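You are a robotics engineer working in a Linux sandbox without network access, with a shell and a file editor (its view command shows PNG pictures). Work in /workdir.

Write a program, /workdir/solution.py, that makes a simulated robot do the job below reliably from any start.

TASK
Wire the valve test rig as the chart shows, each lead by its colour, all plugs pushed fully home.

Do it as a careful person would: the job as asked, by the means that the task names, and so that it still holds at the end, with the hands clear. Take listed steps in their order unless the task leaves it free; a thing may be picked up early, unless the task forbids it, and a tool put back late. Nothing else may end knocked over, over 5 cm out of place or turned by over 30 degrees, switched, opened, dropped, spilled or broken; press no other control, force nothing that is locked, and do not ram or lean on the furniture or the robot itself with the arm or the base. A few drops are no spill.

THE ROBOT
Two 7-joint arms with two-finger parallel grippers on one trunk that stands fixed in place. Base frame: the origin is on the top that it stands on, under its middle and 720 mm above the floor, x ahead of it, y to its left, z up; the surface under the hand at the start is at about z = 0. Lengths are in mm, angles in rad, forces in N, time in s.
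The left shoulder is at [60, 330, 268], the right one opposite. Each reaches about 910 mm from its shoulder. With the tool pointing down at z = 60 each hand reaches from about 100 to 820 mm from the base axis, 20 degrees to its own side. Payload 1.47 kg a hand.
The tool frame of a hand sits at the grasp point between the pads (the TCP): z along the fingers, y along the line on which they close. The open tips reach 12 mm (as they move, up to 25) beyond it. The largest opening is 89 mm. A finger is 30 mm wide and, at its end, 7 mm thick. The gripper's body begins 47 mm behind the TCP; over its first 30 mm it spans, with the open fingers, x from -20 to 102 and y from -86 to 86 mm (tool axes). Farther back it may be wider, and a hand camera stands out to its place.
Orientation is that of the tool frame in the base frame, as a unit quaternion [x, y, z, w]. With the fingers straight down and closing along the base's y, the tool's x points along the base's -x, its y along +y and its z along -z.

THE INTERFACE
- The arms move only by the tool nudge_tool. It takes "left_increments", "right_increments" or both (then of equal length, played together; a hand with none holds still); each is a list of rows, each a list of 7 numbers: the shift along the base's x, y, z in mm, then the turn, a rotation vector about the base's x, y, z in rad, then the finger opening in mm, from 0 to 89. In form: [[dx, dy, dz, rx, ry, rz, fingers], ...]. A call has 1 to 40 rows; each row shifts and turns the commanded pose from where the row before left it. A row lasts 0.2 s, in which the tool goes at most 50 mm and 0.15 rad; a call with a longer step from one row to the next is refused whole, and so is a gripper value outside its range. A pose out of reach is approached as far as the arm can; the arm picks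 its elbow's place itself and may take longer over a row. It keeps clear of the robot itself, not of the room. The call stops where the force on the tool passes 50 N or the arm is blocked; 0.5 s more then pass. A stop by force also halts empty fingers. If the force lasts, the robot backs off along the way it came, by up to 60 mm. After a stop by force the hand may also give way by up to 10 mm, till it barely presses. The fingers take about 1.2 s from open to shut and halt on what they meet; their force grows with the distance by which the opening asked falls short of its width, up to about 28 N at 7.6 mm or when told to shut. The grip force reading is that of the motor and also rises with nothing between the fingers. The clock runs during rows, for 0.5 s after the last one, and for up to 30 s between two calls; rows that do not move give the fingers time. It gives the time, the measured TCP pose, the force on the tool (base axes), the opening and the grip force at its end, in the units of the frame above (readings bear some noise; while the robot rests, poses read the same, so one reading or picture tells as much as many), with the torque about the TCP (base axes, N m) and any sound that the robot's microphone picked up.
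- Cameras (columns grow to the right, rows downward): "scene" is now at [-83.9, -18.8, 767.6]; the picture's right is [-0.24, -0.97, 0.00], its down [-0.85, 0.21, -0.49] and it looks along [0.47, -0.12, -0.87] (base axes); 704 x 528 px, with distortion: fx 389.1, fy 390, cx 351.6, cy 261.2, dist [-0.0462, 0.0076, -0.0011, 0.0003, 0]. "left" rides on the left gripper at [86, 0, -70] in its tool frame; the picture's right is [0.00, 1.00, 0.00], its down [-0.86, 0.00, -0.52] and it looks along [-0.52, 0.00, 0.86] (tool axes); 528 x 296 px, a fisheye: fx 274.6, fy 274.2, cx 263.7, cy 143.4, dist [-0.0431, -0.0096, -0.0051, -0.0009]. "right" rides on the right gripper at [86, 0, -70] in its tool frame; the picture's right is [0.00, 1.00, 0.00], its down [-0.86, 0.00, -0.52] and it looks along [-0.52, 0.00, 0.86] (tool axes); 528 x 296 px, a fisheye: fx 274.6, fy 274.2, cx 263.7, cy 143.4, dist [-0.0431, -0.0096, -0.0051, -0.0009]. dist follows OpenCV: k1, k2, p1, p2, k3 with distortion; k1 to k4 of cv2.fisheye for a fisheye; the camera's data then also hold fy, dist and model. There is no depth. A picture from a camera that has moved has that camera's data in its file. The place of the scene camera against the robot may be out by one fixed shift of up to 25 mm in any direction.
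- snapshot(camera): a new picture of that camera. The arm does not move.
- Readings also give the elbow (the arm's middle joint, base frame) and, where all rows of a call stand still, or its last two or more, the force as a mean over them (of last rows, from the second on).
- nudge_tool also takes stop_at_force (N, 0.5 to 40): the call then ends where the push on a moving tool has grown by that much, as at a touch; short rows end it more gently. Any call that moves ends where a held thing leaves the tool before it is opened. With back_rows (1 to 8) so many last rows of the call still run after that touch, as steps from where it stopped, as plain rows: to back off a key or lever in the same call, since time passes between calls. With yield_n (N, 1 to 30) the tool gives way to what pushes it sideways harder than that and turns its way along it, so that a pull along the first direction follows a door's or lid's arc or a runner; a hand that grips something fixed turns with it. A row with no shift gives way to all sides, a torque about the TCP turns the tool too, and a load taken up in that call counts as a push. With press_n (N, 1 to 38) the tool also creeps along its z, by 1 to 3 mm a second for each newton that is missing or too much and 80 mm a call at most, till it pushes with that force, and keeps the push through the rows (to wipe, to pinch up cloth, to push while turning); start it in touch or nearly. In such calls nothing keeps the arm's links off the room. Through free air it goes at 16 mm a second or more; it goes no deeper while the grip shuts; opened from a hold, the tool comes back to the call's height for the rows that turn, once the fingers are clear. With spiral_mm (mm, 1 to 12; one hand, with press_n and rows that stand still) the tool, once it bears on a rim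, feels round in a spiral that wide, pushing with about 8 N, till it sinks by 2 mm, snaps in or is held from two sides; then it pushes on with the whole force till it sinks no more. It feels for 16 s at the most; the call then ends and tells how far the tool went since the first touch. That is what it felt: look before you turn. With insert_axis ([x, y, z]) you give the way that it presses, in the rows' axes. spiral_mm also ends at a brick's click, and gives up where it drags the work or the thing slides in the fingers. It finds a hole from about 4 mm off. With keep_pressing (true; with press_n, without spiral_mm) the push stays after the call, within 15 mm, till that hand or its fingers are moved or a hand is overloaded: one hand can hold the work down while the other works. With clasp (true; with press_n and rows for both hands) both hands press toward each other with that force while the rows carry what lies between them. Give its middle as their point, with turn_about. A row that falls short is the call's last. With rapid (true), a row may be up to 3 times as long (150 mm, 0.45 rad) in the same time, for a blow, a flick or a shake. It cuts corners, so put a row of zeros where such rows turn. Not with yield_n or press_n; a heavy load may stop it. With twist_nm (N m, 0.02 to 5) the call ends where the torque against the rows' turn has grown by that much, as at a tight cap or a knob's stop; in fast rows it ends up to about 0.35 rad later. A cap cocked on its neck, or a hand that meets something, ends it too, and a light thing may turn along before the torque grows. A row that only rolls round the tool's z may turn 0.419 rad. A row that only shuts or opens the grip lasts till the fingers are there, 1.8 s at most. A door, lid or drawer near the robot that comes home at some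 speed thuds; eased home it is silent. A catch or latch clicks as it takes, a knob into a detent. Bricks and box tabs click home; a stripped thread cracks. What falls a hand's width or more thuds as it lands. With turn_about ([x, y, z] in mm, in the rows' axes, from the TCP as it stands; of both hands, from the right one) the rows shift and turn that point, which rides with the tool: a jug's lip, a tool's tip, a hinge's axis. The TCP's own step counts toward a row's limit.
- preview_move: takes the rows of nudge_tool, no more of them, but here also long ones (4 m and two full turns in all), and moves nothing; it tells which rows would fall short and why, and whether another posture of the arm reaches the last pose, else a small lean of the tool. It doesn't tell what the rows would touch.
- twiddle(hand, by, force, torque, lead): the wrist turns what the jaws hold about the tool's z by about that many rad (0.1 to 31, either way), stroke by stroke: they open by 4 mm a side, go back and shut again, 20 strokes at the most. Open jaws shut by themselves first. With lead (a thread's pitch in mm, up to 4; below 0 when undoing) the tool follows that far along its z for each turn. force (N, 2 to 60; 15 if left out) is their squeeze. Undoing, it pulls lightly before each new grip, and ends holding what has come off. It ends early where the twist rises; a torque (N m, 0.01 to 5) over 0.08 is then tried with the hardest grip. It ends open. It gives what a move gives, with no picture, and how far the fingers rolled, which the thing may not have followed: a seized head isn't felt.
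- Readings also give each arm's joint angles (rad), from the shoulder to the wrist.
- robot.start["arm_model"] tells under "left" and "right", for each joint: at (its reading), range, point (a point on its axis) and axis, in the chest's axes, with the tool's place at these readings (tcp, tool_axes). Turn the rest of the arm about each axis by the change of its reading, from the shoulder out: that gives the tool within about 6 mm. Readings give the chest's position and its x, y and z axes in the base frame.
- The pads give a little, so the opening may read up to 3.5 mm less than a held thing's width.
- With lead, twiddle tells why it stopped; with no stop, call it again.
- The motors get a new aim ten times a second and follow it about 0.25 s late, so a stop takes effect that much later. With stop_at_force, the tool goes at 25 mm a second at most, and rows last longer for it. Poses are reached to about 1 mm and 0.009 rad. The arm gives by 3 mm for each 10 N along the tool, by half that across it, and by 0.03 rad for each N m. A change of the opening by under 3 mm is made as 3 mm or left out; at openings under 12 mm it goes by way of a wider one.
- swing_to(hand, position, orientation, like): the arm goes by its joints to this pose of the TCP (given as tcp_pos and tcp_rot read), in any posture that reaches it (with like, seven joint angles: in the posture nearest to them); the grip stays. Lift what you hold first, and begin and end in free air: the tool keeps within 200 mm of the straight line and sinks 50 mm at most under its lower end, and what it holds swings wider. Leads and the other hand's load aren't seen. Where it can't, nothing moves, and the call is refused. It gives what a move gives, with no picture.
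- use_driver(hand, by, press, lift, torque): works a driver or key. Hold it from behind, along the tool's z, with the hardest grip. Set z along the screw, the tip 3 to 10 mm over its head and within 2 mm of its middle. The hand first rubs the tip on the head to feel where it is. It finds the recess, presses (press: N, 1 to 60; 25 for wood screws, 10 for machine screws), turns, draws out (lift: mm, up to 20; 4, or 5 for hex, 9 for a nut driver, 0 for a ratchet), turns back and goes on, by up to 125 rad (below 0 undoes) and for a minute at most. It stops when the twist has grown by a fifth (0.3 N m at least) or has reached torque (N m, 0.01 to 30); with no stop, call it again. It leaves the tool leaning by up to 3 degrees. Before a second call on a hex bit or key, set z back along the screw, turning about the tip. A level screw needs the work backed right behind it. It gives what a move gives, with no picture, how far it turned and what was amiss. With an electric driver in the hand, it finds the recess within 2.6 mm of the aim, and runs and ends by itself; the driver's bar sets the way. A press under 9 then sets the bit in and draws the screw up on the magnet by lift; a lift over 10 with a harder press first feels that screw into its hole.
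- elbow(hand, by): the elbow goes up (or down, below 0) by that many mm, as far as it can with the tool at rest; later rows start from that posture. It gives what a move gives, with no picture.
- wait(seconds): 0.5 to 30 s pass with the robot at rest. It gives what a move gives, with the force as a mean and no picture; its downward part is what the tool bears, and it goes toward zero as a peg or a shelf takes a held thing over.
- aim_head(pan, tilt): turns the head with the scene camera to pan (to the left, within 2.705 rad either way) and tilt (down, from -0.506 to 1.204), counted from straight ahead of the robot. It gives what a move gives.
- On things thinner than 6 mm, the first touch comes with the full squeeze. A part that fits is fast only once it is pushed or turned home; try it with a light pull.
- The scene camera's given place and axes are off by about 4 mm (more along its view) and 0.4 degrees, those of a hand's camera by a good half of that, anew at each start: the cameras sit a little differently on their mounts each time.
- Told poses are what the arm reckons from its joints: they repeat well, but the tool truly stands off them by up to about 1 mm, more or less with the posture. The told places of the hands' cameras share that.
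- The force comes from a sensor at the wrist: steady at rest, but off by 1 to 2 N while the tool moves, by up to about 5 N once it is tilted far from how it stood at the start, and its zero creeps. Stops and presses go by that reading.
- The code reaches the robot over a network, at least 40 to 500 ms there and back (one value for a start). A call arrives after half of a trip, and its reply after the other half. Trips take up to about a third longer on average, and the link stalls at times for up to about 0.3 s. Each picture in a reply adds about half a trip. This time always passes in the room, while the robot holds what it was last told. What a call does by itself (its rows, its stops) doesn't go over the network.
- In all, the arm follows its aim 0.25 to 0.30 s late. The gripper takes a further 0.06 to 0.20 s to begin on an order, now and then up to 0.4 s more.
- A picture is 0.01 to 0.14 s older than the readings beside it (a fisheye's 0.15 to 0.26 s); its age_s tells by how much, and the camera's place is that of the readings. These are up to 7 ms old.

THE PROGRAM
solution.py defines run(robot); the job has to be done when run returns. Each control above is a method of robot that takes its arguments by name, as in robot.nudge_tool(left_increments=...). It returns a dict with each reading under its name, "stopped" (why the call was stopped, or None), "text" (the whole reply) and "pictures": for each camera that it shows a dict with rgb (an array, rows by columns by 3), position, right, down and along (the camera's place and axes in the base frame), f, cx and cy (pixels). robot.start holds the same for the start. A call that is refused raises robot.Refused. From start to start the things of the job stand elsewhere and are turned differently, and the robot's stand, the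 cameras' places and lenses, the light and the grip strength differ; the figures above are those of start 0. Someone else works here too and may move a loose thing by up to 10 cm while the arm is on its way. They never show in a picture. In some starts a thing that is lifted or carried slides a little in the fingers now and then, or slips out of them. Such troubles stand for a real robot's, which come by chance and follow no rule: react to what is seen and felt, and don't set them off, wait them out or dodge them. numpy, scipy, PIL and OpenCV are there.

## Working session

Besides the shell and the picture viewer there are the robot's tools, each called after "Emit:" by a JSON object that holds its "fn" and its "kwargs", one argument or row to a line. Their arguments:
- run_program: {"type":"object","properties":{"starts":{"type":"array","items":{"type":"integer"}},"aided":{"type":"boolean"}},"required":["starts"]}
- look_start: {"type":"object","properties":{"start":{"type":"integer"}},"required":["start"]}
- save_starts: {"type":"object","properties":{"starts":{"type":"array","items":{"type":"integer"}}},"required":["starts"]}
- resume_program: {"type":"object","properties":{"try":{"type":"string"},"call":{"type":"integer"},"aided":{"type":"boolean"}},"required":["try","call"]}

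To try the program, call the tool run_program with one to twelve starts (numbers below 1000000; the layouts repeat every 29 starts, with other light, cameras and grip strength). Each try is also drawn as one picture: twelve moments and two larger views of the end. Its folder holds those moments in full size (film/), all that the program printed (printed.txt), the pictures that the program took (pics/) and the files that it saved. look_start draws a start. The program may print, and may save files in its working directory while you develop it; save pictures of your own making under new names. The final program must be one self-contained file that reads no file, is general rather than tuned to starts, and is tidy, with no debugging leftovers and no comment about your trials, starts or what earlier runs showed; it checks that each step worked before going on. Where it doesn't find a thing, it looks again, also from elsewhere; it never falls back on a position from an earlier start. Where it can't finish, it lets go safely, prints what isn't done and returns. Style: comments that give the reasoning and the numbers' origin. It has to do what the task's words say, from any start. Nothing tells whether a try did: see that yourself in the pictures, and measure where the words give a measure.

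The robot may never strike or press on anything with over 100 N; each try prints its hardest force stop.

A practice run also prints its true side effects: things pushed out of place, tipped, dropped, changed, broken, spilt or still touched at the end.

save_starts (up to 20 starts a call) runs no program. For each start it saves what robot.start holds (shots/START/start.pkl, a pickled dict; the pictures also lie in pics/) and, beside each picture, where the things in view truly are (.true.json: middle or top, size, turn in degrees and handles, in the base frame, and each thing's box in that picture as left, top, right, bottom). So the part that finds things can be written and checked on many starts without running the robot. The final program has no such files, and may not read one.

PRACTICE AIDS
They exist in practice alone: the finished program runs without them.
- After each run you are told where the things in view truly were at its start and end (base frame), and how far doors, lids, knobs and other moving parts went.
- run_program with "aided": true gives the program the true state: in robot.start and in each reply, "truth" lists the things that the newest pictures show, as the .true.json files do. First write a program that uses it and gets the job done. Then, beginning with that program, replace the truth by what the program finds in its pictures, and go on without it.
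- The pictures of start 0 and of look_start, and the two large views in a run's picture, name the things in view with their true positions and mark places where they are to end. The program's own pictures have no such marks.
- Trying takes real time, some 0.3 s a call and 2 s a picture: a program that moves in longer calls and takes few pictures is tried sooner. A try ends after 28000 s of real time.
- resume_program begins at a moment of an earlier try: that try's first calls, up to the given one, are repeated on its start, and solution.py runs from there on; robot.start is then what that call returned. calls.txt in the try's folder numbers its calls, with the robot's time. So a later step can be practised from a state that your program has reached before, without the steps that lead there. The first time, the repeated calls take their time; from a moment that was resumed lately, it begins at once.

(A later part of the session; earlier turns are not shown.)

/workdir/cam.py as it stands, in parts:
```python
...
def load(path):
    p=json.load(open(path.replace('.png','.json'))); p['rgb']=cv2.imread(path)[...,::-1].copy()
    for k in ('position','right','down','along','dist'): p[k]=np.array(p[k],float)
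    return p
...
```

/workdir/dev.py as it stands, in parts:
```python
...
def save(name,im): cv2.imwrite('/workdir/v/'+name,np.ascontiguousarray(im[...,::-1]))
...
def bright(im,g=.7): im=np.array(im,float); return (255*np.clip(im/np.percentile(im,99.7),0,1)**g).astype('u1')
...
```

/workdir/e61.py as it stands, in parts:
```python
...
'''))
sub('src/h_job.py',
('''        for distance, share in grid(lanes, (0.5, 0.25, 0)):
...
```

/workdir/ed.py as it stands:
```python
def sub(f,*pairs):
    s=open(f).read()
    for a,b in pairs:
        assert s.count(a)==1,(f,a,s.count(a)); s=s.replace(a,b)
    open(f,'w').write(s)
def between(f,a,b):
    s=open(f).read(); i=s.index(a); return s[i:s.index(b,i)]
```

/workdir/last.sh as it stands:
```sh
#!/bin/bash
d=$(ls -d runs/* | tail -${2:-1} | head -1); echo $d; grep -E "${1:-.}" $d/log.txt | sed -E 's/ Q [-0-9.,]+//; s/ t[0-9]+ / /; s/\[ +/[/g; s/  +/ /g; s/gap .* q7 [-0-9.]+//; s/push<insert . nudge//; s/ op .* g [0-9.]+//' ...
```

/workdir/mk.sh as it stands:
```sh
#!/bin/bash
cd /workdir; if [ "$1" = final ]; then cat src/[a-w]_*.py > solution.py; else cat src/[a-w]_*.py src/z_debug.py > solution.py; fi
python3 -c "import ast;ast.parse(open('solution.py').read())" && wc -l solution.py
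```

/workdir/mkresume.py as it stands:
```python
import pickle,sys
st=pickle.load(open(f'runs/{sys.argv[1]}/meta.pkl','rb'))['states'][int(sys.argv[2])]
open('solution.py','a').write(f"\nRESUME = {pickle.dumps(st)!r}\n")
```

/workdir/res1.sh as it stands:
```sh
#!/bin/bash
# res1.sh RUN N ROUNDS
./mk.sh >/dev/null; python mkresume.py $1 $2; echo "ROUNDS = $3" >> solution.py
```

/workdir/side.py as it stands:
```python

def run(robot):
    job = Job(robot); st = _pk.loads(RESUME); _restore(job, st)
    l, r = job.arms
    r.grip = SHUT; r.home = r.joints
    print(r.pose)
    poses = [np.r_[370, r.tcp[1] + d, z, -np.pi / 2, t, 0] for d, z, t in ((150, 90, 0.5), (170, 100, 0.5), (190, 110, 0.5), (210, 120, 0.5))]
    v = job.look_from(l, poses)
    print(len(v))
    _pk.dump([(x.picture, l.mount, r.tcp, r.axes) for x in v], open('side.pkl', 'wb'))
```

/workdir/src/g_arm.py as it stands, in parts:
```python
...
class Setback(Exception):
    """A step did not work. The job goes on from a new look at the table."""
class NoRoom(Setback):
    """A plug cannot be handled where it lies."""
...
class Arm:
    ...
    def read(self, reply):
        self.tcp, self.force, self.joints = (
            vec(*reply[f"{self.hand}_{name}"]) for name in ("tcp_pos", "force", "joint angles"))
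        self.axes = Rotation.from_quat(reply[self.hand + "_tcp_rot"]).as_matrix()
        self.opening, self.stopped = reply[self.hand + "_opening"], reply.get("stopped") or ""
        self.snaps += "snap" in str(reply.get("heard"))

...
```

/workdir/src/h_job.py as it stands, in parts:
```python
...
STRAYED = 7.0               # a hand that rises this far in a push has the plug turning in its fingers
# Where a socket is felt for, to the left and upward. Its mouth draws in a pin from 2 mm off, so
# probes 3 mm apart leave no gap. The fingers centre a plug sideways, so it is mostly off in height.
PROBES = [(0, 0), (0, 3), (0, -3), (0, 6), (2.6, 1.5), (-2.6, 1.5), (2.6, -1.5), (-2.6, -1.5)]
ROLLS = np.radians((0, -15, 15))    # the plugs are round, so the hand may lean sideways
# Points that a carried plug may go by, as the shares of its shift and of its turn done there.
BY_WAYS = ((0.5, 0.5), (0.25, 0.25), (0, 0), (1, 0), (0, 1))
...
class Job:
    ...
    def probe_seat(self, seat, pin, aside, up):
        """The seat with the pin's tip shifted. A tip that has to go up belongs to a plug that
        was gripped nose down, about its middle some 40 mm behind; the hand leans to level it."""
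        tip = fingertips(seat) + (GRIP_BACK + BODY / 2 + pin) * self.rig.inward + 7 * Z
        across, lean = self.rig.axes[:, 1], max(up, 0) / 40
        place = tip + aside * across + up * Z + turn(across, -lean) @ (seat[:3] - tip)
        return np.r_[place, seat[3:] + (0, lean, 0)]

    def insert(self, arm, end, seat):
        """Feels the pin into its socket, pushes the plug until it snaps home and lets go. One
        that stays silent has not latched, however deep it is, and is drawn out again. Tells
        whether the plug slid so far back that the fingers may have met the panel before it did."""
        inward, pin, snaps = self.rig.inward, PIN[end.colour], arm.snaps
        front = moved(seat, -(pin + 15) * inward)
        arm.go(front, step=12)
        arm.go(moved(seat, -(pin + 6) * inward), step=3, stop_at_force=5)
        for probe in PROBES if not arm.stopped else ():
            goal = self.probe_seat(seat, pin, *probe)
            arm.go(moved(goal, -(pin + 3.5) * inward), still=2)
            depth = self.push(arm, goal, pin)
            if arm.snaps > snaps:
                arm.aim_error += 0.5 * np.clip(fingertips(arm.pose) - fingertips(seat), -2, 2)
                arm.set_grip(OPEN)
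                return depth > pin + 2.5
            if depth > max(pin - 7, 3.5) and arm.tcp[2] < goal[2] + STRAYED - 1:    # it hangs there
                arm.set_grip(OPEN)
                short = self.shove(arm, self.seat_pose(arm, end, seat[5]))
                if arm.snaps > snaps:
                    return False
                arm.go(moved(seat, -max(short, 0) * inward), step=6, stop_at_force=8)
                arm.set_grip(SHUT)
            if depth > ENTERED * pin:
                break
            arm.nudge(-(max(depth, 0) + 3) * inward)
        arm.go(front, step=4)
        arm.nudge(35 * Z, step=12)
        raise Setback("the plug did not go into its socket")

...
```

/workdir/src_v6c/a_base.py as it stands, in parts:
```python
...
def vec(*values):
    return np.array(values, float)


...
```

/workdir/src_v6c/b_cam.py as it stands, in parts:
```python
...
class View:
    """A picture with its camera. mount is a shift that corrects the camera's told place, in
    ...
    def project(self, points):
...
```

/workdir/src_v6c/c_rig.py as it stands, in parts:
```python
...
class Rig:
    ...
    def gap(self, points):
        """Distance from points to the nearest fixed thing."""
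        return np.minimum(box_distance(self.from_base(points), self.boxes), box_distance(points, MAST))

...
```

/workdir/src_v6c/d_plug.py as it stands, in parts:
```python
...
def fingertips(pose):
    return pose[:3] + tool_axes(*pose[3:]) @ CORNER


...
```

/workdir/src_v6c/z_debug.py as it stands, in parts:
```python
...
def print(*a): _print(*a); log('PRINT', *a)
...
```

```bash
cd /workdir && ./last.sh "DO|insert|push|PRINT" | head -70; ./res1.sh 033_start167 786 1
```

```text
runs/038_start167
DO 5 connect right VALVE B DRIVE socket [423.6 -265. 40. ] aim [-0.2 0.2 0.1] [-125. -242.2 27.8 -106.4 14. 0. ]
30 insert<connect r nudge [1.4 0. -34. ] -> [353.6 -264.8 60.5] [-0.1 0. -13.9] F [0.5 -0.2 -0.6] M [2 5 2]  
31 insert<connect r nudge stop [9.5 0.1 0.1] -> [363.1 -264.7 60.5] [-0.1 0.1 -14.4] F [-0.2 0.2 -1.1] M [-1 -3 1]  
32 insert<connect r nudge [2.5 0. 0.1] -> [365.7 -264.7 61.4] [-0.1 0.1 -13.9] F [-0.4 0. -0.8] M [1 -5 0]  
33  [5. -0. 0.] -> [371.2 -264.6 61. ] [-0.1 0. -13.9] F [-0.1 -0.2 -0.9] M [4 -1 3]  
34  [2.7 -0.1 -0. ] -> [373. -264.8 60.9] [-0.1 0.1 -13.9] F [0. -0.1 -0.8] M [4 1 3]  
35  [2.7 -0. 0. ] -> [374.8 -264.6 60.2] [-0.2 -0.4 -13.7] F [-3.1 0. -0.3] M [1 6 2]  
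36  [2.7 -0. 0.1] -> [374.8 -264.8 59.9] [-0. -0.2 -13.7] F [-7.9 -0.2 1.1] M [3 8 3]  
37  [2.7 -0.1 0.6] -> [375. -264.7 59.8] [0.1 -0.1 -13.3] F [-13.4 0. 2.5] M [0 16 1]  
38  [-6.5 0.2 -2.3] -> [374.6 -264.7 59. ] [-0.1 -0.1 -14. ] F [-0.2 0.1 -1. ] M [0 1 2]  
39 insert<connect r nudge [-8.6 0. 0. ] -> [366.5 -264.6 58.9] [-0.1 -0.1 -14. ] F [0.2 0. -0.6] M [0 -1 3]  
40 insert<connect r nudge [-2.3 -0.1 0.6] -> [364.1 -264.9 59.8] [-0.1 0. -18.1] F [0.1 -0.3 -0.6] M [2 -3 3]  
41  [5. -0. 0.] -> [369.3 -265. 59.7] [-0.1 -0.1 -18.1] F [-0.2 0. -1. ] M [1 -5 3]  
42  [2.7 0.1 -0.1] -> [372. -265. 59.6] [-0.1 0. -18.6] F [-0.2 -0.2 -1. ] M [4 -2 5]  
43  [2.7 0. -0.1] -> [373.3 -264.7 59.7] [-0.1 -0.1 -18.1] F [-2.7 -0.8 0.9] M [3 -2 0]  
44  [2.7 -0.2 0.4] -> [373.4 -264.7 59.9] [-0.1 -0.2 -17.9] F [-10. -1.2 4.6] M [1 -5 -2]  
45  [2.7 -0.3 1.6] -> [373.4 -264.8 59.9] [-0.1 0. -17.9] F [-13.9 -1.2 2.9] M [1 8 -1]  
46  [-6.5 0.4 -1.7] -> [373.4 -264.7 59.8] [-0.1 0. -18.4] F [0.2 -0.1 -0.9] M [0 2 2]  
47 insert<connect r nudge [-8.5 0. 0. ] -> [364.9 -264.8 59.8] [-0. 0. -18.4] F [-0.2 -0.3 -1.2] M [0 -8 5]  
48 insert<connect r nudge [0.7 0.1 -2.2] -> [366.1 -265. 57.9] [-0.1 0. -13.7] F [0.3 -0.3 -0.7] M [4 1 4]  
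49  [5. -0. 0.] -> [370.9 -265.2 57.5] [-0.1 0. -13.7] F [-0.2 -0.2 -0.9] M [3 -3 2]  
50  [2.7 0. -0.1] -> [373.6 -264.9 57.3] [-0.1 0. -14.3] F [-0.3 -0.2 -0.6] M [4 -3 3]  
51  [2.7 0. 0. ] -> [374.7 -264.8 57.6] [-0.1 0. -14. ] F [-2.7 -0.5 -1.3] M [6 7 3]  
52  [2.7 -0.1 -0.2] -> [374.8 -264.7 56.2] [-0. -0.1 -13.7] F [-9.3 -0.5 1.8] M [5 8 2]  
53  [2.7 -0.1 0.8] -> [375. -264.3 56.4] [-0.4 -0.3 -13.3] F [-14.7 -0.3 2.7] M [8 19 3]  
54  [-6.9 0.8 -2. ] -> [374.8 -264.3 56.2] [-0.4 -0.2 -13.8] F [-0.9 -0.2 -1.1] M [4 3 3]  
55 insert<connect r nudge [-8.6 0. 0. ] -> [366.6 -263.9 56.6] [-0.4 -0.2 -13.9] F [0.2 -0.3 -0.7] M [4 -2 3]  
56 insert<connect r nudge [-3.5 -0.8 1.6] -> [363.2 -265.1 57.8] [-0.1 0.1 -22.3] F [0.2 -0.6 -0.4] M [6 0 7]  
57  [5. -0. 0.] -> [367.4 -265. 57.4] [0. 0.2 -22.8] F [-0.2 -0.4 -0.9] M [5 -7 7]  
58  [2.7 0.1 -0.1] -> [369.9 -265. 57.2] [-0.1 0.1 -22.7] F [0. -0.2 -1. ] M [5 -4 6]  
59  [2.7 0.1 -0.2] -> [372.7 -264.5 57.2] [0.1 -0.2 -22.3] F [-1.7 -0.1 0.1] M [5 -2 7]  
60  [2.7 0.1 0.1] -> [372.8 -264.5 57.2] [0. 0.2 -22.7] F [-7.3 -1. 3.1] M [1 -10 1]  
61  [2.7 -0.1 1.1] -> [373. -264.1 57.6] [-0.4 -0.2 -22.1] F [-12.1 -1.4 4.4] M [2 -11 0]  
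62  [-6. 0.8 -1.1] -> [372.7 -264. 57.6] [0.1 -0. -22.5] F [-0.2 -0.2 -0.5] M [3 -4 5]  
63 insert<connect r nudge [-9.1 0. 0. ] -> [363. -264.2 57.7] [0.1 -0. -22.5] F [0. -0.6 -0.5] M [6 -5 6]  
64 insert<connect r nudge [1.9 2.1 2.4] -> [365.4 -262. 60.2] [-0.3 0.3 -16.2] F [0.2 -0.5 -0.8] M [6 -3 4]  
65  [5. -0. 0.] -> [369.5 -262.1 59.8] [-0.4 0.2 -16.2] F [-0.2 -0.5 -1. ] M [7 -4 4]  
66  [2.7 -0. -0.1] -> [372.6 -262. 59.6] [0.1 -0.2 -16.2] F [-0.2 -0.2 -1.1] M [4 -6 4]  
67  [2.7 0.1 -0.1] -> [373.9 -261.9 59.4] [-0. -0.1 -15.6] F [-4. -0.9 -0.3] M [6 0 3]  
68  [2.7 -0.1 0.1] -> [373.9 -261.7 59. ] [0.1 -0.2 -15.7] F [-7.9 -0.3 0.8] M [5 6 4]  
69  [2.7 0. 0.5] -> [373.7 -261.6 58.4] [-0.3 0.2 -15.7] F [-13.4 0.1 2.2] M [4 12 4]  
70  [-7.5 0.4 -2.3] -> [373.5 -261.5 58.1] [-0.3 0.2 -16.3] F [-0.8 -0.2 -0.8] M [3 -6 3]  
71 insert<connect r nudge [-8.1 0. 0. ] -> [365.4 -261.6 58.3] [-0.3 0.2 -16.3] F [0.3 -0.2 -0.7] M [2 -3 5]  
72 insert<connect r nudge [-0.5 -5.7 1.8] -> [364.5 -267.5 60.2] [-0.3 0.2 -15.7] F [0.1 -0.4 -1. ] M [5 -2 3]  
73  [5. -0. 0.] -> [369.4 -267.2 60.2] [0.2 -0.4 -16.3] F [-0.4 -0.2 -0.8] M [5 -6 4]  
74  [2.7 0.1 0.1] -> [372.6 -267.2 60. ] [-0.3 0.2 -16.3] F [-0.6 -0.3 -1.3] M [7 -10 5]  
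75  [2.7 0. -0.1] -> [373.9 -267.4 59.6] [0.1 0.2 -15.6] F [-2.9 -0.2 -0.6] M [4 1 2]  
76  [2.7 0.1 0.1] -> [373.9 -267. 59.1] [-0. -0.2 -15.7] F [-8.4 -0.3 1.2] M [1 11 0]  
77  [2.7 0. 0.7] -> [374. -266.9 59.3] [-0. -0.3 -15.4] F [-14.3 -1.3 3. ] M [5 17 -1]  
78  [-6.3 0.5 -1.6] -> [373.8 -266.9 59.1] [-0. -0.1 -15.9] F [-0.7 -0.5 -1.1] M [9 -5 5]  
79 insert<connect r nudge [-8.3 0. 0. ] -> [366.7 -266.2 59.7] [-0.1 -0.1 -15.9] F [0.3 -0.2 -0.5] M [1 0 4]  
80 insert<connect r nudge [-1.1 4.1 -0.6] -> [365.2 -262.6 59.1] [-0.1 -0.1 -14.1] F [0.5 -0.4 -1.2] M [2 1 3]  
81  [5. -0. 0.] -> [369.9 -262.3 58.8] [-0.1 -0.1 -14.1] F [0. -0.3 -1.2] M [5 -3 3]  
82  [2.7 0. 0. ] -> [372.8 -262.2 58.6] [-0.1 -0.1 -14.1] F [-0.1 -0.1 -0.9] M [4 -1 3]  
83  [2.7 0.1 0.1] -> [374.9 -262.3 58.6] [-0.1 0.5 -13.6] F [-0.2 -0.4 -1.1] M [7 -1 4]  
84  [2.7 -0. 0. ] -> [374.9 -262.3 57.3] [-0. -0.2 -13.7] F [-5.2 -0.1 -1. ] M [6 9 5]  
85  [2.7 0.1 0.1] -> [375.1 -262.3 56.9] [-0. -0.2 -13.4] F [-11.8 -0.3 1.7] M [4 9 3]  
86  [-5.9 0.1 -2.4] -> [374.6 -262.2 56.9] [-0.1 -0.1 -14.1] F [-0.7 -0.5 -0.9] M [6 3 4]  
87 insert<connect r nudge [-8.7 0. 0. ] -> [366.7 -262.1 56.2] [-0.1 -0.1 -14.3] F [0.3 -0.4 -0.9] M [5 -1 4]  
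88 insert<connect r nudge [-1.1 -5.2 2.9] -> [364.7 -267. 58.8] [-0.1 0.4 -13.6] F [-0.3 -0.1 -0.7] M [3 -8 3]  
89  [5. -0. 0.] -> [370.5 -266.9 59.6] [-0.1 -0.1 -14.1] F [-0.4 0.2 -1. ] M [-2 -7 2]  
90  [2.7 0.1 -0.1] -> [372.7 -266.9 59.2] [-0.1 -0.1 -14.1] F [-0.3 0. -0.8] M [2 -5 3]  
91  [2.7 0. -0. ] -> [374.7 -267.7 58.6] [-0.1 -0.1 -14. ] F [-2.5 0.2 -1. ] M [4 1 4]  
92  [2.7 0.1 -0.1] -> [374.8 -267.6 58.1] [-0.1 -0.1 -13.7] F [-6.9 -0.5 0.3] M [7 6 3]  
93  [2.7 -0.1 0.3] -> [375. -267.2 57.8] [-0. -0.2 -13.4] F [-13.4 -0.4 3. ] M [4 8 3]  
94  [-5.5 -0.2 -1.1] -> [374.9 -267.6 58. ] [-0.1 0.2 -13.7] F [-2.8 -0.1 -1.8] M [5 4 4]  
95 insert<connect r nudge [-8.6 0. 0. ] -> [367.4 -267.6 58.9] [-0.1 0.4 -14. ] F [-0.1 0. -1. ] M [-1 -6 3]  
96 insert<connect r nudge [-13.3 2.9 1.7] -> [353.5 -264.2 60.1] [-0. -0.2 -14. ] F [0.2 -0.2 -0.6] M [-2 -3 2]  
97 insert<connect r nudge [0. 0. 35.] -> [353.2 -264. 95.4] [-0. -0.2 -14. ] F [-0.4 -0.4 -1. ] M [7 -8 3]  
```

Emit:
{"fn": "resume_program", "kwargs": {
  "try": "033_start167",
  "call": 786
}}

```text
start 167: the program ran to its end; ended at 1111 s after 75 calls; force stops 0; side effects: none; picture: runs/039_start167/film.png
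truly, at the start (base frame, mm): black lead middle [172.0, -187.0, 3.0]; black plug middle [193.0, 2.0, 8.0], turned 0.0 degrees; black plug middle [166.0, -374.0, 8.0], turned 78.0 degrees; black lead middle [167.0, 127.0, 3.0]; black plug middle [150.0, -60.0, 8.0], turned 161.0 degrees; black plug middle [182.0, 316.0, 8.0], turned 167.0 degrees; red lead middle [383.0, 166.0, 3.0]; red plug middle [393.0, -12.0, 7.0], turned 166.0 degrees; red plug middle [370.0, 344.0, 7.0], turned 171.0 degrees; red lead middle [205.0, -270.0, 3.0]; red plug middle [194.0, -92.0, 7.0], turned 63.0 degrees; red plug middle [215.0, -448.0, 7.0], turned 43.0 degrees; teal lead middle [389.0, 283.0, 4.0]; teal plug middle [376.0, 105.0, 7.0], turned 90.0 degrees; teal plug middle [374.0, 463.0, 7.0], turned 179.0 degrees; yellow lead middle [340.0, -195.0, 3.0]
truly, at the end (base frame, mm): black lead middle [321.0, -179.0, 24.0]; black plug middle [419.0, -105.0, 40.0], turned 87.0 degrees; black plug middle [419.0, -265.0, 40.0], turned -90.0 degrees; black lead middle [327.0, 91.0, 26.0]; black plug middle [419.0, -15.0, 40.0], turned 95.0 degrees; black plug middle [419.0, 190.0, 40.0], turned -88.0 degrees; red lead middle [338.0, 192.0, 19.0]; red plug middle [408.0, 74.0, 40.0], turned -94.0 degrees; red plug middle [351.0, 365.0, 7.0], turned -7.0 degrees; red lead middle [323.0, -155.0, 26.0]; red plug middle [409.0, -61.0, 40.0], turned 82.0 degrees; red plug middle [409.0, -220.0, 40.0], turned 93.0 degrees; teal lead middle [319.0, 248.0, 23.0]; teal plug middle [332.0, 106.0, 7.0], turned 7.0 degrees; teal plug middle [411.0, 277.0, 40.0], turned 89.0 degrees; yellow lead middle [338.0, -210.0, 18.0]
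Not known to be home: VALVE B DRIVE, VALVE A HEAT, LIGHT, CAMERA TRIGGER
```

```bash
cd /workdir && ./last.sh "DO|insert|push|PRINT"
```

```text
runs/039_start167
DO 5 connect right VALVE B DRIVE socket [423.6 -265. 40. ] aim [-0.2 0.2 0.1] [-64.2 -251.4 27.8 16.4 14. 0. ]
30 insert<connect r nudge [0.9 0.2 -34.6] -> [353.4 -264.5 60.3] [0.1 -0.1 -14.1] F [-0.1 -0.6 -1.2] M [4 -5 6]  
31 insert<connect r nudge stop [8.9 -0.2 -0.3] -> [361.9 -264.9 60. ] [-0. 0. -14.1] F [-0.4 -0.7 -0.9] M [7 -8 6]  
32 insert<connect r nudge [2.9 0.2 -0. ] -> [365. -264.1 59.7] [-0. -0.1 -14.1] F [-0.4 -0.8 -1. ] M [9 -9 6]  
33  [5. -0. 0.] -> [370. -264.3 59.7] [-0.5 -0.1 -13.6] F [-0.2 -0.9 -0.9] M [10 -4 7]  
34  [2.7 -0. 0. ] -> [371. -265. 59.8] [0. 0.3 -13.7] F [-4.4 -0.4 -1.4] M [7 3 6]  
35  [2.7 0.1 -0.1] -> [371.1 -265. 59.8] [-0. 0. -13.4] F [-11.3 0.1 1.3] M [11 9 11]  
36  [2.7 0.3 0.7] -> [371.1 -264.5 59.4] [-0.4 -0.2 -13.6] F [-15.3 -0.6 2.3] M [13 19 9]  
37  [-7. -0.7 -0.9] -> [371.2 -264.9 60.1] [-0.3 0. -13.7] F [0. -0.8 -0.9] M [10 1 7]  
38 insert<connect r nudge [-5.6 0. 0. ] -> [365.2 -264.9 59.4] [-0.2 0. -13.7] F [-0.2 -0.7 -0.9] M [7 -6 6]  
39 insert<connect r nudge [-1.8 0.2 -0.6] -> [363.6 -264.4 59.4] [-0.3 0.1 -18.5] F [-0.3 -0.9 -0.7] M [9 -7 9]  
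40  [5. -0. 0.] -> [368.1 -264.6 59.3] [-0.3 0.1 -18.5] F [-0.5 -0.7 -0.9] M [9 -10 8]  
41  [2.7 0.1 -0.1] -> [371.3 -264.6 59.2] [0.2 -0. -17.9] F [-1.4 -1.4 -0.8] M [11 -11 7]  
42  [2.7 -0.2 -0. ] -> [374.6 -264.8 59. ] [-0.1 0. -18.3] F [-0.5 -0.8 -0.9] M [11 -9 7]  
43  [2.7 0. -0.1] -> [376.8 -264.8 59.1] [-0.1 0. -18.3] F [-0.5 -0.5 -0.6] M [5 -7 5]  
44  [2.7 0.1 0. ] -> [379.2 -265. 58.7] [-0.1 -0.1 -18.3] F [-1.5 -0.3 -1.5] M [6 -12 7]  
45  [2.7 0.2 -0.2] -> [380.7 -264.9 58.2] [-0.1 -0.1 -18.2] F [-5.9 -0.7 1.2] M [5 -11 5]  
46  [2.7 0.1 0.6] -> [383.1 -264.9 58.5] [-0.1 0. -18.1] F [-5.7 -0.5 -1.6] M [9 -4 7]  
47  [2.7 0.1 -0.3] -> [385. -264.7 58.4] [-0.2 -0.1 -18.1] F [-5.5 -1.6 -2. ] M [3 -1 0]  
48  [2.7 -0.2 -0.4] -> [387.6 -264.9 57.7] [-0.1 -0.1 -18.2] F [-8.3 -0.8 1.2] M [5 -1 6]  
49  [2.7 0. 0.6] -> [388. -264.9 57.8] [-0.1 0.4 -17.9] F [-11.6 -0.3 -0.1] M [11 10 11]  
50  [2.7 0.2 0.2] -> [389.4 -264.7 57.3] [-0.2 0. -18.2] F [-16.4 -1.1 1.2] M [8 9 6]  
51  [2.7 -0.1 0.6] -> [393.5 -265.1 57.7] [-0.1 0.1 -18.2] F [-10. 0.3 -2.1] M [8 16 8]  
52  [2.7 0.3 -0.4] -> [396.5 -264.7 57.8] [-0.4 -0.1 -18.3] F [-11. -1.3 -0.9] M [3 11 2]  
53  [2.7 -0.1 -0.1] -> [398.8 -264.7 57.7] [-0.4 -0.1 -18.3] F [-11.1 -1.4 -1.3] M [2 11 1]  HEARD snap 
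54  [2.7 -0.2 -0.2] -> [399.3 -265. 57.5] [0.2 -0. -18.4] F [-16.2 -0.3 1.3] M [7 16 2]  
55  [2.7 0.2 0.6] -> [399.7 -265. 57.4] [0.2 -0.3 -18.1] F [-21.9 -1.4 2.8] M [8 23 7]  
56  [-9.4 -1.1 -2.8] -> [399.6 -265. 57.2] [-0.2 0.1 -18.4] F [-1.4 -1. -1.1] M [10 -3 4]  
57 insert<connect r nudge [0. 0. 0.] -> [399.9 -265.7 57.2] [-0.2 0.1 -18.4] F [-0.6 -0.9 -0.8] M [11 -12 7]  
PRINT Not known to be home: VALVE B DRIVE, VALVE A HEAT, LIGHT, CAMERA TRIGGER
```

```bash
cd /workdir && ./res1.sh 033_start167 576 1; sed -i 's/((150, 90, 0.5), (170, 100, 0.5), (190, 110, 0.5), (210, 120, 0.5))/((135, 80, 0.6), (150, 90, 0.5), (170, 100, 0.5), (190, 110, 0.5))/; s/np.r_\[370,/np.r_[r.tcp[0] + 22,/; s/    poses = /    l.set_grip(70)\n    r.nudge(vec(-45, 0, 0))\n    r.home = r.joints\n    poses = /' side.py; cat side.py >> solution.py
```

```text
(no output)
```

Emit:
{"fn": "resume_program", "kwargs": {
  "try": "033_start167",
  "call": 606
}}

```text
start 167: the program ran to its end; ended at 813 s after 19 calls; force stops 0; side effects: rig drive a lead b is still touched; picture: runs/040_start167/film.png
truly, at the start (base frame, mm): black lead middle [172.0, -187.0, 3.0]; black plug middle [193.0, 2.0, 8.0], turned 0.0 degrees; black plug middle [166.0, -374.0, 8.0], turned 78.0 degrees; black lead middle [167.0, 127.0, 3.0]; black plug middle [150.0, -60.0, 8.0], turned 161.0 degrees; black plug middle [182.0, 316.0, 8.0], turned 167.0 degrees; red lead middle [383.0, 166.0, 3.0]; red plug middle [393.0, -12.0, 7.0], turned 166.0 degrees; red plug middle [370.0, 344.0, 7.0], turned 171.0 degrees; red lead middle [205.0, -270.0, 3.0]; red plug middle [194.0, -92.0, 7.0], turned 63.0 degrees; red plug middle [215.0, -448.0, 7.0], turned 43.0 degrees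; teal lead middle [389.0, 283.0, 4.0]; teal plug middle [376.0, 105.0, 7.0], turned 90.0 degrees; teal plug middle [374.0, 463.0, 7.0], turned 179.0 degrees; yellow lead middle [340.0, -195.0, 3.0]
truly, at the end (base frame, mm): black lead middle [293.0, -163.0, 24.0]; black plug middle [419.0, -105.0, 40.0], turned 88.0 degrees; black plug middle [334.0, -265.0, 41.0], turned -42.0 degrees; black lead middle [327.0, 91.0, 26.0]; black plug middle [419.0, -15.0, 40.0], turned 95.0 degrees; black plug middle [419.0, 190.0, 40.0], turned -88.0 degrees; red lead middle [340.0, 189.0, 19.0]; red plug middle [408.0, 74.0, 40.0], turned -93.0 degrees; red plug middle [351.0, 361.0, 7.0], turned -1.0 degrees; red lead middle [321.0, -156.0, 29.0]; red plug middle [409.0, -61.0, 40.0], turned 86.0 degrees; red plug middle [409.0, -220.0, 40.0], turned 92.0 degrees; teal lead middle [348.0, 279.0, 7.0]; teal plug middle [347.0, 102.0, 7.0], turned -5.0 degrees; teal plug middle [354.0, 457.0, 7.0], turned -169.0 degrees; yellow lead middle [338.0, -210.0, 18.0]
[ 362.3 -264.1   60.3    0.     0.2   -0. ]
1
```

```bash
cd /workdir && python - <<'EOF'
exec(open('dev.py').read())
D=pickle.load(open(sorted(glob.glob('runs/*'))[-1]+'/side.pkl','rb'))
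im=bright(D[0][0]['rgb'],.6)
save('a.png',cv2.resize(im,None,fx=2.5,fy=2.5,interpolation=cv2.INTER_CUBIC)[::-1,::-1]); print(D[0][2])
EOF
```

```text
[ 317.7 -264.6   59.7]
```

View /workdir/v/a.png

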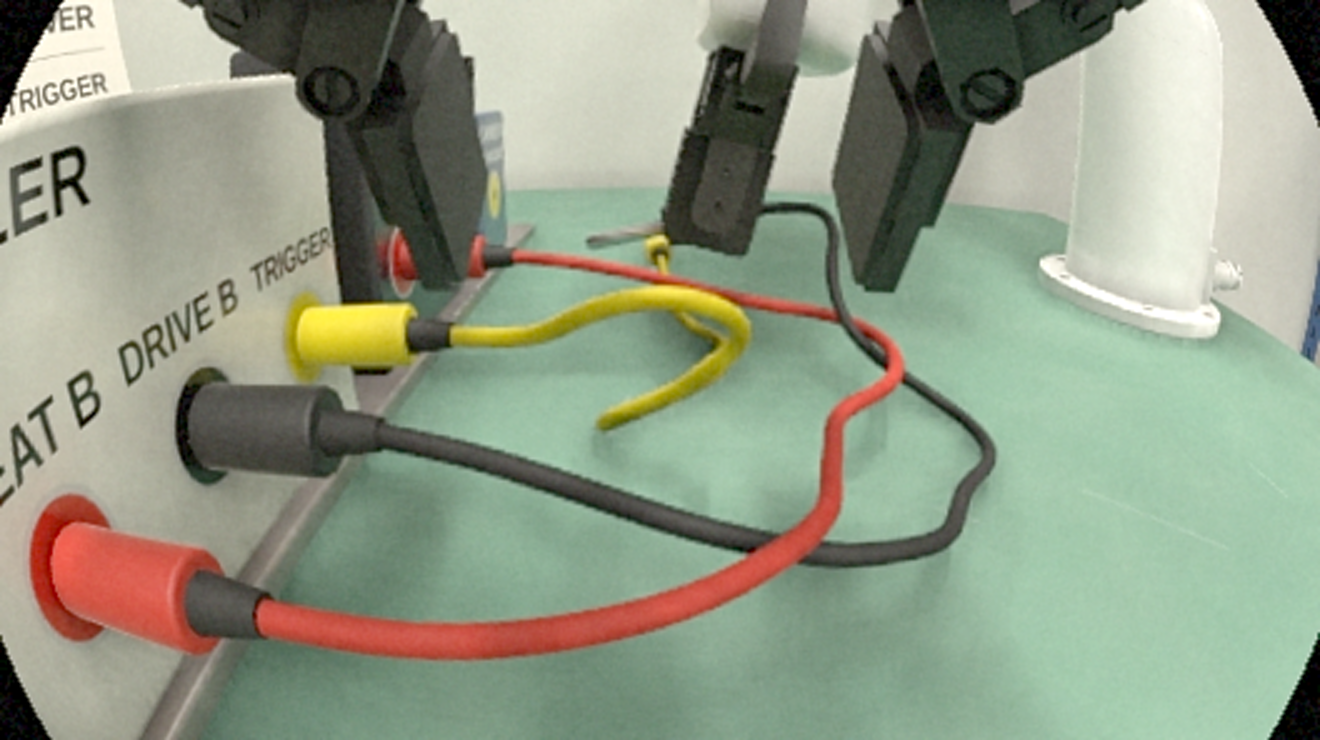

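```bash
cd /workdir && sed -n 1,75p src/b_cam.py; python - <<'EOF'
exec(open('dev.py').read())
pic,mount,tcp,axes=pickle.load(open(sorted(glob.glob('runs/*'))[-1]+'/side.pkl','rb'))[0]
v=View(pic,mount)
def hit(u,w,y=-264.8):
    u,w=(1319-u+.5)/2.5-.5,(739-w+.5)/2.5-.5
    r=optimize.least_squares(lambda p:np.ravel(v.project(vec(p[0],y,p[1])[None]))-(u,w),(350,40)); return r.x
for n,p in dict(tip=(587,242),base=(665,229),corner=(741,254),front=(663,236),tail=(765,208)).items(): print(n,hit(*p))
pose=np.r_[tcp,0,np.radians(14),0]; print('fingertips',fingertips(pose),'assumed tip',fingertips(pose)+[63.5,0,8])
EOF
```

```text
# ------------------------------------------------------------------------------- pictures

def sample(image, pixels):
    """Bilinear values of an image at an array of (column, row) pairs."""
    flat = pixels.reshape(-1, 2).astype(np.float32)
    grid = np.resize(flat, (len(flat) // 1024 + 1, 1024, 2))      # remap limits both sides
    values = cv2.remap(image, grid, None, cv2.INTER_LINEAR, borderMode=cv2.BORDER_REPLICATE)
    return values.reshape((-1,) + image.shape[2:])[:len(flat)].reshape(
        pixels.shape[:-1] + image.shape[2:])


def ramp(value, none, full):
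    return np.clip((value - none) / (full - none), 0, 1)


def grid(*ranges):
    """All combinations of the ranges' values, one to a row."""
    return np.stack(np.meshgrid(*ranges, indexing="ij"), -1).reshape(-1, len(ranges)).astype(float)


def climb(score, start, steps, rounds=4):
    """Local maximum of a vectorised score, by ever finer grids of five values to an axis."""
    best, offsets = np.array(start, float), grid(*[np.arange(-2, 3)] * len(steps)) * steps
    for _ in range(rounds):
        values = score(best + offsets)
        best, offsets = best + offsets[values.argmax()], offsets / 2
    return best, values.max()


class View:
    """A picture with its camera. mount is a shift that corrects the camera's told place, in
    its own axes; hand is (TCP, tool axes, opening) if it rides on a gripper."""

    def __init__(self, picture, mount=(0, 0, 0), hand=None):
        self.picture, self.hand = picture, hand
        self.axes = np.array([picture["right"], picture["down"], picture["along"]], float).T
        self.position = picture["position"] + self.axes @ mount

    def project(self, points):
        x, y, z = np.moveaxis((points - self.position) @ self.axes, -1, 0)
        lens, k = self.picture, self.picture["dist"]
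        r = np.maximum(np.hypot(x, y), 1e-9)
        angle = np.minimum(np.arctan2(r, z), 1.25)
        if lens["model"] == "fisheye":
            t = angle * angle
            scale = angle * (1 + t * (k[0] + t * (k[1] + t * (k[2] + t * k[3])))) / r
        else:
            t = np.tan(angle) ** 2
            scale = np.sqrt(t) * (1 + t * (k[0] + t * k[1])) / r
        return np.stack([lens["cx"] + lens["f"] * x * scale,
                         lens["cy"] + lens["fy"] * y * scale], -1)

    def pixel_size(self, points):
        return np.linalg.norm(points - self.position, axis=-1) / self.picture["f"]

    @cached_property
    def clear(self):
        """1 where the picture shows the room: inside its edge and not behind the own fingers."""
        rows, columns = np.shape(self.picture["rgb"])[:2]
        mask = np.zeros((rows, columns), np.uint8)
        mask[1:-1, 1:-1] = 1
        if self.hand is not None:
            # The fisheye's image circle ends at 0.96 of its focal length.
            v, u = np.mgrid[:rows, :columns]
            mask[np.hypot(u - self.picture["cx"], v - self.picture["cy"])
                 > 0.94 * self.picture["f"]] = 0
            tcp, axes, opening = self.hand
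            tip = finger_tip(opening)
            for side in (1, -1):
                # Fingertip, finger and knuckle: reach outward, and ends behind the tip.
                for wide, near, far in ((8.5, -0.5, 20), (14.5, 13, 50), (33, 48, 62), (52, 60, 85)):
                    corners = grid((-15.5, 0, 15.5), (-0.3, wide), (tip - near, tip - far))
                    corners = (corners + Y * opening / 2) * (1, side, 1)
tip [366.69  34.18]
base [337.7   39.04]
corner [309.17  29.76]
front [338.43  36.36]
tail [300.83  47.73]
fingertips [ 309.17 -264.6    31.91] assumed tip [ 372.67 -264.6    39.91]
```

```bash
cd /workdir && python - <<'EOF'
exec(open('ed.py').read())
sub('src/h_job.py',(between('src/h_job.py',"# Where a socket is felt for","ROLLS ="),"""# Where a socket is felt for, to the left and upward. Its mouth draws in a pin from 2 mm off, so
# probes 2.7 mm apart leave no gap. The fingers centre a plug sideways, and a pin that rested on
# the mat is up to 5.5 mm low.
PROBES = 2.7 * np.array([(0, 0), (0, 1), (0, 2), (0, -1), (1, 0.5), (-1, 0.5), (1, -0.5), (-1, -0.5)])
"""),("was gripped nose down, about its middle some 40 mm behind; the hand leans to level it.","was gripped nose down, tipped about a point some 35 mm behind; the hand leans to level it."),
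("max(up, 0) / 40","max(up, 0) / 35"),
('''raise Setback("the plug did not go into its socket")''','''raise NoRoom("the plug did not go into its socket")     # it may have lain askew'''))
EOF
./res1.sh 033_start167 576 3
```

```text
(no output)
```

Emit:
{"fn": "resume_program", "kwargs": {
  "try": "033_start167",
  "call": 576
}}

```text
start 167: the program ran to its end; ended at 982 s after 189 calls; force stops 0; side effects: none; picture: runs/041_start167/film.png
truly, at the start (base frame, mm): black lead middle [172.0, -187.0, 3.0]; black plug middle [193.0, 2.0, 8.0], turned 0.0 degrees; black plug middle [166.0, -374.0, 8.0], turned 78.0 degrees; black lead middle [167.0, 127.0, 3.0]; black plug middle [150.0, -60.0, 8.0], turned 161.0 degrees; black plug middle [182.0, 316.0, 8.0], turned 167.0 degrees; red lead middle [383.0, 166.0, 3.0]; red plug middle [393.0, -12.0, 7.0], turned 166.0 degrees; red plug middle [370.0, 344.0, 7.0], turned 171.0 degrees; red lead middle [205.0, -270.0, 3.0]; red plug middle [194.0, -92.0, 7.0], turned 63.0 degrees; red plug middle [215.0, -448.0, 7.0], turned 43.0 degrees; teal lead middle [389.0, 283.0, 4.0]; teal plug middle [376.0, 105.0, 7.0], turned 90.0 degrees; teal plug middle [374.0, 463.0, 7.0], turned 179.0 degrees; yellow lead middle [340.0, -195.0, 3.0]
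truly, at the end (base frame, mm): black lead middle [300.0, -166.0, 20.0]; black plug middle [419.0, -105.0, 40.0], turned 87.0 degrees; black plug middle [297.0, -312.0, 16.0], turned -96.0 degrees; black lead middle [327.0, 91.0, 26.0]; black plug middle [419.0, -15.0, 40.0], turned 95.0 degrees; black plug middle [419.0, 190.0, 40.0], turned -88.0 degrees; red lead middle [339.0, 193.0, 19.0]; red plug middle [408.0, 74.0, 40.0], turned -94.0 degrees; red plug middle [351.0, 366.0, 7.0], turned -6.0 degrees; red lead middle [321.0, -155.0, 26.0]; red plug middle [409.0, -61.0, 40.0], turned 84.0 degrees; red plug middle [409.0, -220.0, 40.0], turned 94.0 degrees; teal lead middle [319.0, 248.0, 22.0]; teal plug middle [332.0, 105.0, 7.0], turned 7.0 degrees; teal plug middle [411.0, 277.0, 40.0], turned 99.0 degrees; yellow lead middle [338.0, -210.0, 18.0]
VALVE B DRIVE: the plug did not go into its socket
LIGHT: no room for the fingers
Not known to be home: VALVE B DRIVE, VALVE A HEAT, LIGHT, CAMERA TRIGGER
```

```bash
cd /workdir && ./last.sh "DO|insert|push|PRINT" | head -50; ./last.sh "DO|PRINT"; ./res1.sh 033_start154 1172 5
```

```text
runs/041_start167
DO 5 connect right VALVE B DRIVE socket [423.6 -265. 40. ] aim [-0.2 0.2 0.1] [-124.9 -242.3 27.8 -105.7 14. 0. ]
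30 insert<connect r nudge [2.3 -0.1 -34.5] -> [354.6 -265.1 60.1] [-0.2 0.3 -14. ] F [0.3 -0.2 -1. ] M [3 0 1]  
31 insert<connect r nudge stop [8.4 0.4 0.4] -> [363.4 -264.7 60.9] [-0.2 -0.4 -14. ] F [-0.2 -0.1 -0.8] M [3 -3 3]  
32 insert<connect r nudge [2.1 0. -0.4] -> [365.2 -264.8 60.5] [0.3 0.2 -14. ] F [0. -0.1 -0.7] M [2 1 2]  
33  [5. -0. 0.] -> [370. -264.7 60.5] [-0.2 -0.3 -14. ] F [-0.2 0.1 -1. ] M [0 -3 3]  
34  [2.7 0.1 -0.1] -> [373.3 -264.6 60.3] [-0.2 0.1 -14. ] F [-0.2 0.2 -1.2] M [-2 -3 4]  
35  [2.7 0.1 -0.1] -> [374.3 -264.5 59.8] [-0.2 0.3 -13.8] F [-2.6 0.4 -1. ] M [-3 3 3]  
36  [2.7 0.1 -0.1] -> [374.8 -264.5 58.9] [-0.2 0.1 -13.4] F [-8.7 0.4 1. ] M [0 10 3]  
37  [2.7 0.1 0.5] -> [374.7 -264.3 58.7] [-0.1 -0.6 -13.7] F [-14.1 0.5 2.3] M [1 20 4]  
38  [-6.3 0.1 -2. ] -> [374.5 -264.4 58.5] [-0.1 0. -14. ] F [-0.9 0. -1.2] M [1 2 1]  
39 insert<connect r nudge [-8.5 0. 0. ] -> [366.4 -264.7 58.6] [-0.1 -0.1 -14.1] F [0.4 -0.4 -1.1] M [5 1 3]  
40 insert<connect r nudge [-2.3 0. 0.3] -> [364.2 -263.7 58.7] [-0. 0. -18.4] F [0.5 -0.4 -0.8] M [4 2 5]  
41  [5. -0. 0.] -> [368.9 -263.8 58.4] [-0.1 0. -18.4] F [0. 0.2 -0.8] M [-1 -1 1]  
42  [2.7 0.2 0. ] -> [371.5 -263.6 58.3] [-0.1 0. -18.4] F [-0.2 0. -0.8] M [2 -3 3]  
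43  [2.7 0.1 0. ] -> [372.6 -263.6 58.1] [-0. -0.1 -18.2] F [-3.8 -0.1 -1.1] M [2 4 3]  
44  [2.7 0.1 -0.1] -> [372.7 -263.5 58.1] [-0.1 -0.1 -18.1] F [-8.7 -0.7 1.4] M [0 2 -1]  
45  [2.7 -0.1 0.7] -> [372.6 -263.6 56.8] [0.1 0.2 -18.1] F [-13.8 0.4 2.3] M [2 8 6]  
46  [-7.4 -0.2 -2.5] -> [372.4 -264.2 57. ] [0. 0.2 -18.2] F [-0.5 0. -1.1] M [-1 -6 3]  
47 insert<connect r nudge [-7.8 0. 0. ] -> [364.7 -264.1 57. ] [0. 0.2 -18.2] F [0.1 -0.2 -0.5] M [0 -2 3]  
48 insert<connect r nudge [-1.7 -0.6 0.2] -> [363. -264.4 57. ] [0. -0.4 -22.7] F [0.3 -0.5 -0.8] M [4 -1 6]  
49  [5. -0. 0.] -> [368.1 -264.1 56.7] [0. 0.2 -22.7] F [0. 0.2 -1. ] M [-3 -3 3]  
50  [2.7 0.2 -0.1] -> [370.3 -264.1 56.8] [-0.4 0.2 -23.2] F [-0.2 -0.2 -0.4] M [3 0 6]  
51  [2.7 0.1 0.1] -> [372.6 -263.8 56.8] [0.1 -0.2 -22.7] F [-1.9 0.8 -0.1] M [-3 -1 5]  
52  [2.7 0.4 0.2] -> [372.9 -263.5 57. ] [-0.2 -0.1 -22.8] F [-7.9 -0.5 3.7] M [2 -13 -2]  
53  [2.7 -0. 1.3] -> [373. -263.4 57.2] [-0.3 -0.2 -22.5] F [-14.4 -1.4 5.7] M [-4 -11 -7]  
54  [-5.8 0.4 -1.4] -> [373.2 -263.8 57.2] [-0.2 -0.2 -23. ] F [-0.6 -0.5 -0.7] M [2 -12 4]  
55 insert<connect r nudge [-9.3 0. 0. ] -> [363.2 -263.6 57.3] [-0. -0.2 -23. ] F [0.4 -0.5 -0.5] M [4 0 6]  
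56 insert<connect r nudge [2.3 -1.1 0.5] -> [365.9 -264.8 57.1] [-0.1 0.2 -13.8] F [0.2 -0.2 -1.1] M [2 -1 3]  
57  [5. -0. 0.] -> [371. -264.6 57.9] [-0.1 0.2 -13.8] F [0. -0.3 -0.9] M [4 0 3]  
58  [2.7 -0. 0.1] -> [373.3 -264.6 57.5] [-0. -0.3 -14.4] F [-0.2 -0.4 -1. ] M [7 -3 4]  
59  [2.7 -0.1 0. ] -> [374.6 -264.6 56.9] [-0.1 0.2 -13.6] F [-3.4 -0.4 -0.7] M [8 3 5]  
60  [2.7 -0.1 0.1] -> [374.6 -264.4 56.4] [-0.2 0. -13.4] F [-6.4 0.1 -0.3] M [6 14 5]  
61  [2.7 0.1 0.2] -> [374.6 -264.6 56.4] [-0.1 -0.2 -13.6] F [-13.2 -0.3 2.9] M [9 13 6]  
62  [-7.1 0.3 -1.2] -> [374.6 -264.4 57.1] [-0.2 0. -13.9] F [-0.4 -0.5 -1.1] M [10 -2 5]  
63 insert<connect r nudge [-8.3 0. 0. ] -> [366.7 -264.6 56.9] [-0.1 0. -13.9] F [0.2 -0.8 -1.2] M [10 -3 6]  
64 insert<connect r nudge [-1.9 2.6 2.9] -> [364.4 -261.8 59.5] [-0.2 0.1 -15.9] F [0.5 -0.4 -0.9] M [4 0 5]  
65  [5. -0. 0.] -> [368.8 -261.8 59.4] [-0.1 0.1 -16.4] F [-0.4 -0.3 -1. ] M [4 -9 4]  
66  [2.7 0. -0. ] -> [371.7 -261.8 59.3] [-0.1 0.1 -16.4] F [-0.1 -0.2 -1. ] M [4 -2 4]  
67  [2.7 0.1 -0. ] -> [373.6 -261.6 58.7] [-0.2 0. -16. ] F [-2.5 -0.4 -1.9] M [4 7 3]  
68  [2.7 -0. -0.3] -> [373.7 -261.5 58.9] [-0.2 -0.1 -15.7] F [-9.3 -0.7 1.3] M [2 5 0]  
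69  [2.7 -0.1 0.7] -> [373.7 -261.4 58.3] [-0. -0.3 -15.9] F [-14.8 -0.8 2.7] M [3 13 0]  
70  [-6.5 0.4 -1.5] -> [373.5 -261.5 58.3] [-0.2 0.3 -16.3] F [-1.4 0. -0.8] M [5 -5 5]  
71 insert<connect r nudge [-8.3 0. 0. ] -> [366.2 -261.2 58.5] [-0.2 0.3 -16.4] F [0. -0.2 -1. ] M [0 -6 4]  
72 insert<connect r nudge [-1.4 -6.2 1.3] -> [363.8 -267.1 60. ] [-0. -0.3 -15.9] F [-0.2 -0.2 -0.6] M [4 -5 4]  
73  [5. -0. 0.] -> [368.9 -267.3 59.8] [-0.1 0.1 -16.4] F [-0.2 -0.1 -1.3] M [4 -4 3]  
74  [2.7 0. -0.2] -> [371.9 -267.1 59.7] [-0.1 0.1 -16.4] F [-0.2 0.3 -1.1] M [-3 -4 2]  
75  [2.7 0.1 -0.2] -> [373.7 -266.9 59.5] [-0.2 -0.3 -15.9] F [-1. -0.4 -1.2] M [4 -6 3]  
76  [2.7 -0.1 -0.2] -> [373.5 -267.3 58.4] [0. 0.2 -16. ] F [-6.3 1.1 0.5] M [7 0 9]  
77  [2.7 0.4 0.3] -> [373.7 -267.2 57.7] [-0.1 0. -15.6] F [-11.8 -0.7 1.5] M [4 8 2]  
runs/041_start167
DO 5 connect right VALVE B DRIVE socket [423.6 -265. 40. ] aim [-0.2 0.2 0.1] [-124.9 -242.3 27.8 -105.7 14. 0. ]
PRINT VALVE B DRIVE: the plug did not go into its socket
DO 121 connect left LIGHT POWER socket [424.8 277.5 40. ] aim [-1.3 -0.4 -0. ] [-69.2 482.4 27.1 100.7 10. 0. ]
DO 179 connect right LIGHT socket [424.3 30. 40. ] aim [-0.2 0.2 0.1] [-95.3 157.6 27.1 -82.8 10. 0. ]
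PRINT LIGHT: no room for the fingers
PRINT Not known to be home: VALVE B DRIVE, VALVE A HEAT, LIGHT, CAMERA TRIGGER
```

Emit:
{"fn": "resume_program", "kwargs": {
  "try": "033_start154",
  "call": 1172
}}

```text
start 154: the program ran to its end; ended at 2074 s after 164 calls; force stops 0; side effects: none; picture: runs/042_start154/film.png
truly, at the start (base frame, mm): black lead middle [252.0, -153.0, 3.0]; black plug middle [230.0, 34.0, 8.0], turned 16.0 degrees; black plug middle [272.0, -341.0, 8.0], turned 49.0 degrees; black lead middle [180.0, 377.0, 3.0]; black plug middle [174.0, 189.0, 8.0], turned 163.0 degrees; black plug middle [183.0, 566.0, 8.0], turned 170.0 degrees; red lead middle [352.0, 404.0, 3.0]; red plug middle [332.0, 228.0, 7.0], turned 168.0 degrees; red plug middle [370.0, 582.0, 7.0], turned 159.0 degrees; red lead middle [162.0, -80.0, 3.0]; red plug middle [144.0, 97.0, 7.0], turned 61.0 degrees; red plug middle [178.0, -258.0, 7.0], turned 46.0 degrees; teal lead middle [257.0, 334.0, 3.0]; teal plug middle [248.0, 153.0, 7.0], turned 15.0 degrees; teal plug middle [264.0, 514.0, 7.0], turned 172.0 degrees; yellow lead middle [345.0, -128.0, 3.0]
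truly, at the end (base frame, mm): black lead middle [271.0, -44.0, 20.0]; black plug middle [369.0, 44.0, 40.0], turned -70.0 degrees; black plug middle [369.0, -116.0, 40.0], turned -94.0 degrees; black lead middle [281.0, 247.0, 39.0]; black plug middle [369.0, 135.0, 40.0], turned 94.0 degrees; black plug middle [369.0, 339.0, 40.0], turned -90.0 degrees; red lead middle [304.0, 301.0, 18.0]; red plug middle [350.0, 175.0, 7.0], turned -161.0 degrees; red plug middle [359.0, 295.0, 40.0], turned -94.0 degrees; red lead middle [271.0, -2.0, 22.0]; red plug middle [359.0, 89.0, 40.0], turned -77.0 degrees; red plug middle [359.0, -71.0, 40.0], turned 96.0 degrees; teal lead middle [287.0, 302.0, 32.0]; teal plug middle [361.0, 180.0, 40.0], turned -92.0 degrees; teal plug middle [361.0, 427.0, 40.0], turned -90.0 degrees; yellow lead middle [211.0, -118.0, 9.0]
Not known to be home: HEAT A, TRIGGER
```

```bash
cd /workdir && ./last.sh "DO|PRINT|SURVEY"
```

```text
runs/042_start154
SURVEY 0 HEATA:(-22,64,-70|0.59)
DO 5 press right VALVE B HEAT socket [374.3 -71. 40. ] aim [0. -0. -0.] [-23. -182.5 60.1 0.1 10. 0. ]
SURVEY 18 HEATA:(-25,64,108|0.69) VBHEAT:(-210,-292,-111|0.79)
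DO 23 press right TRIGGER socket [374.2 -1. 40. ] aim [0. -0. -0.] [-23. -112.5 60.1 0.1 10. 0. ]
SURVEY 36 HEATA:(-26,64,106|0.71) VBHEAT:(-210,-292,-113|0.79) TRIGGER:(-43,-63,19|0.63)
DO 41 tow right VALVE B HEAT socket [374.3 -71. 40. ] aim [0. -0. -0.] [-178.9 -216.3 26.3 71.9 5.7 0. ] [-107. -256.4 26.3 71.9 5.7 0. ]
SURVEY 71 HEATA:(-22,64,-69|0.57) VBHEAT:(-144,-322,-100|0.95) TRIGGER:(-37,-64,-154|0.60)
DO 76 connect right VALVE B HEAT socket [374.3 -71. 40. ] aim [0. -0. -0.] [-142.9 -313. 27.1 -100. 10. 0. ]
SURVEY 123 HEATA:(-22,64,-69|0.59) TRIGGER:(-42,-64,14|0.66)
DO 128 tow left TRIGGER socket [374.2 -1. 40. ] aim [0.6 -0.2 -0. ] [-185.6 -131.2 26.3 195.3 5.7 0. ] [-162.6 -217.7 26.3 224.2 5.7 0. ]
PRINT Not known to be home: HEAT A, TRIGGER
```

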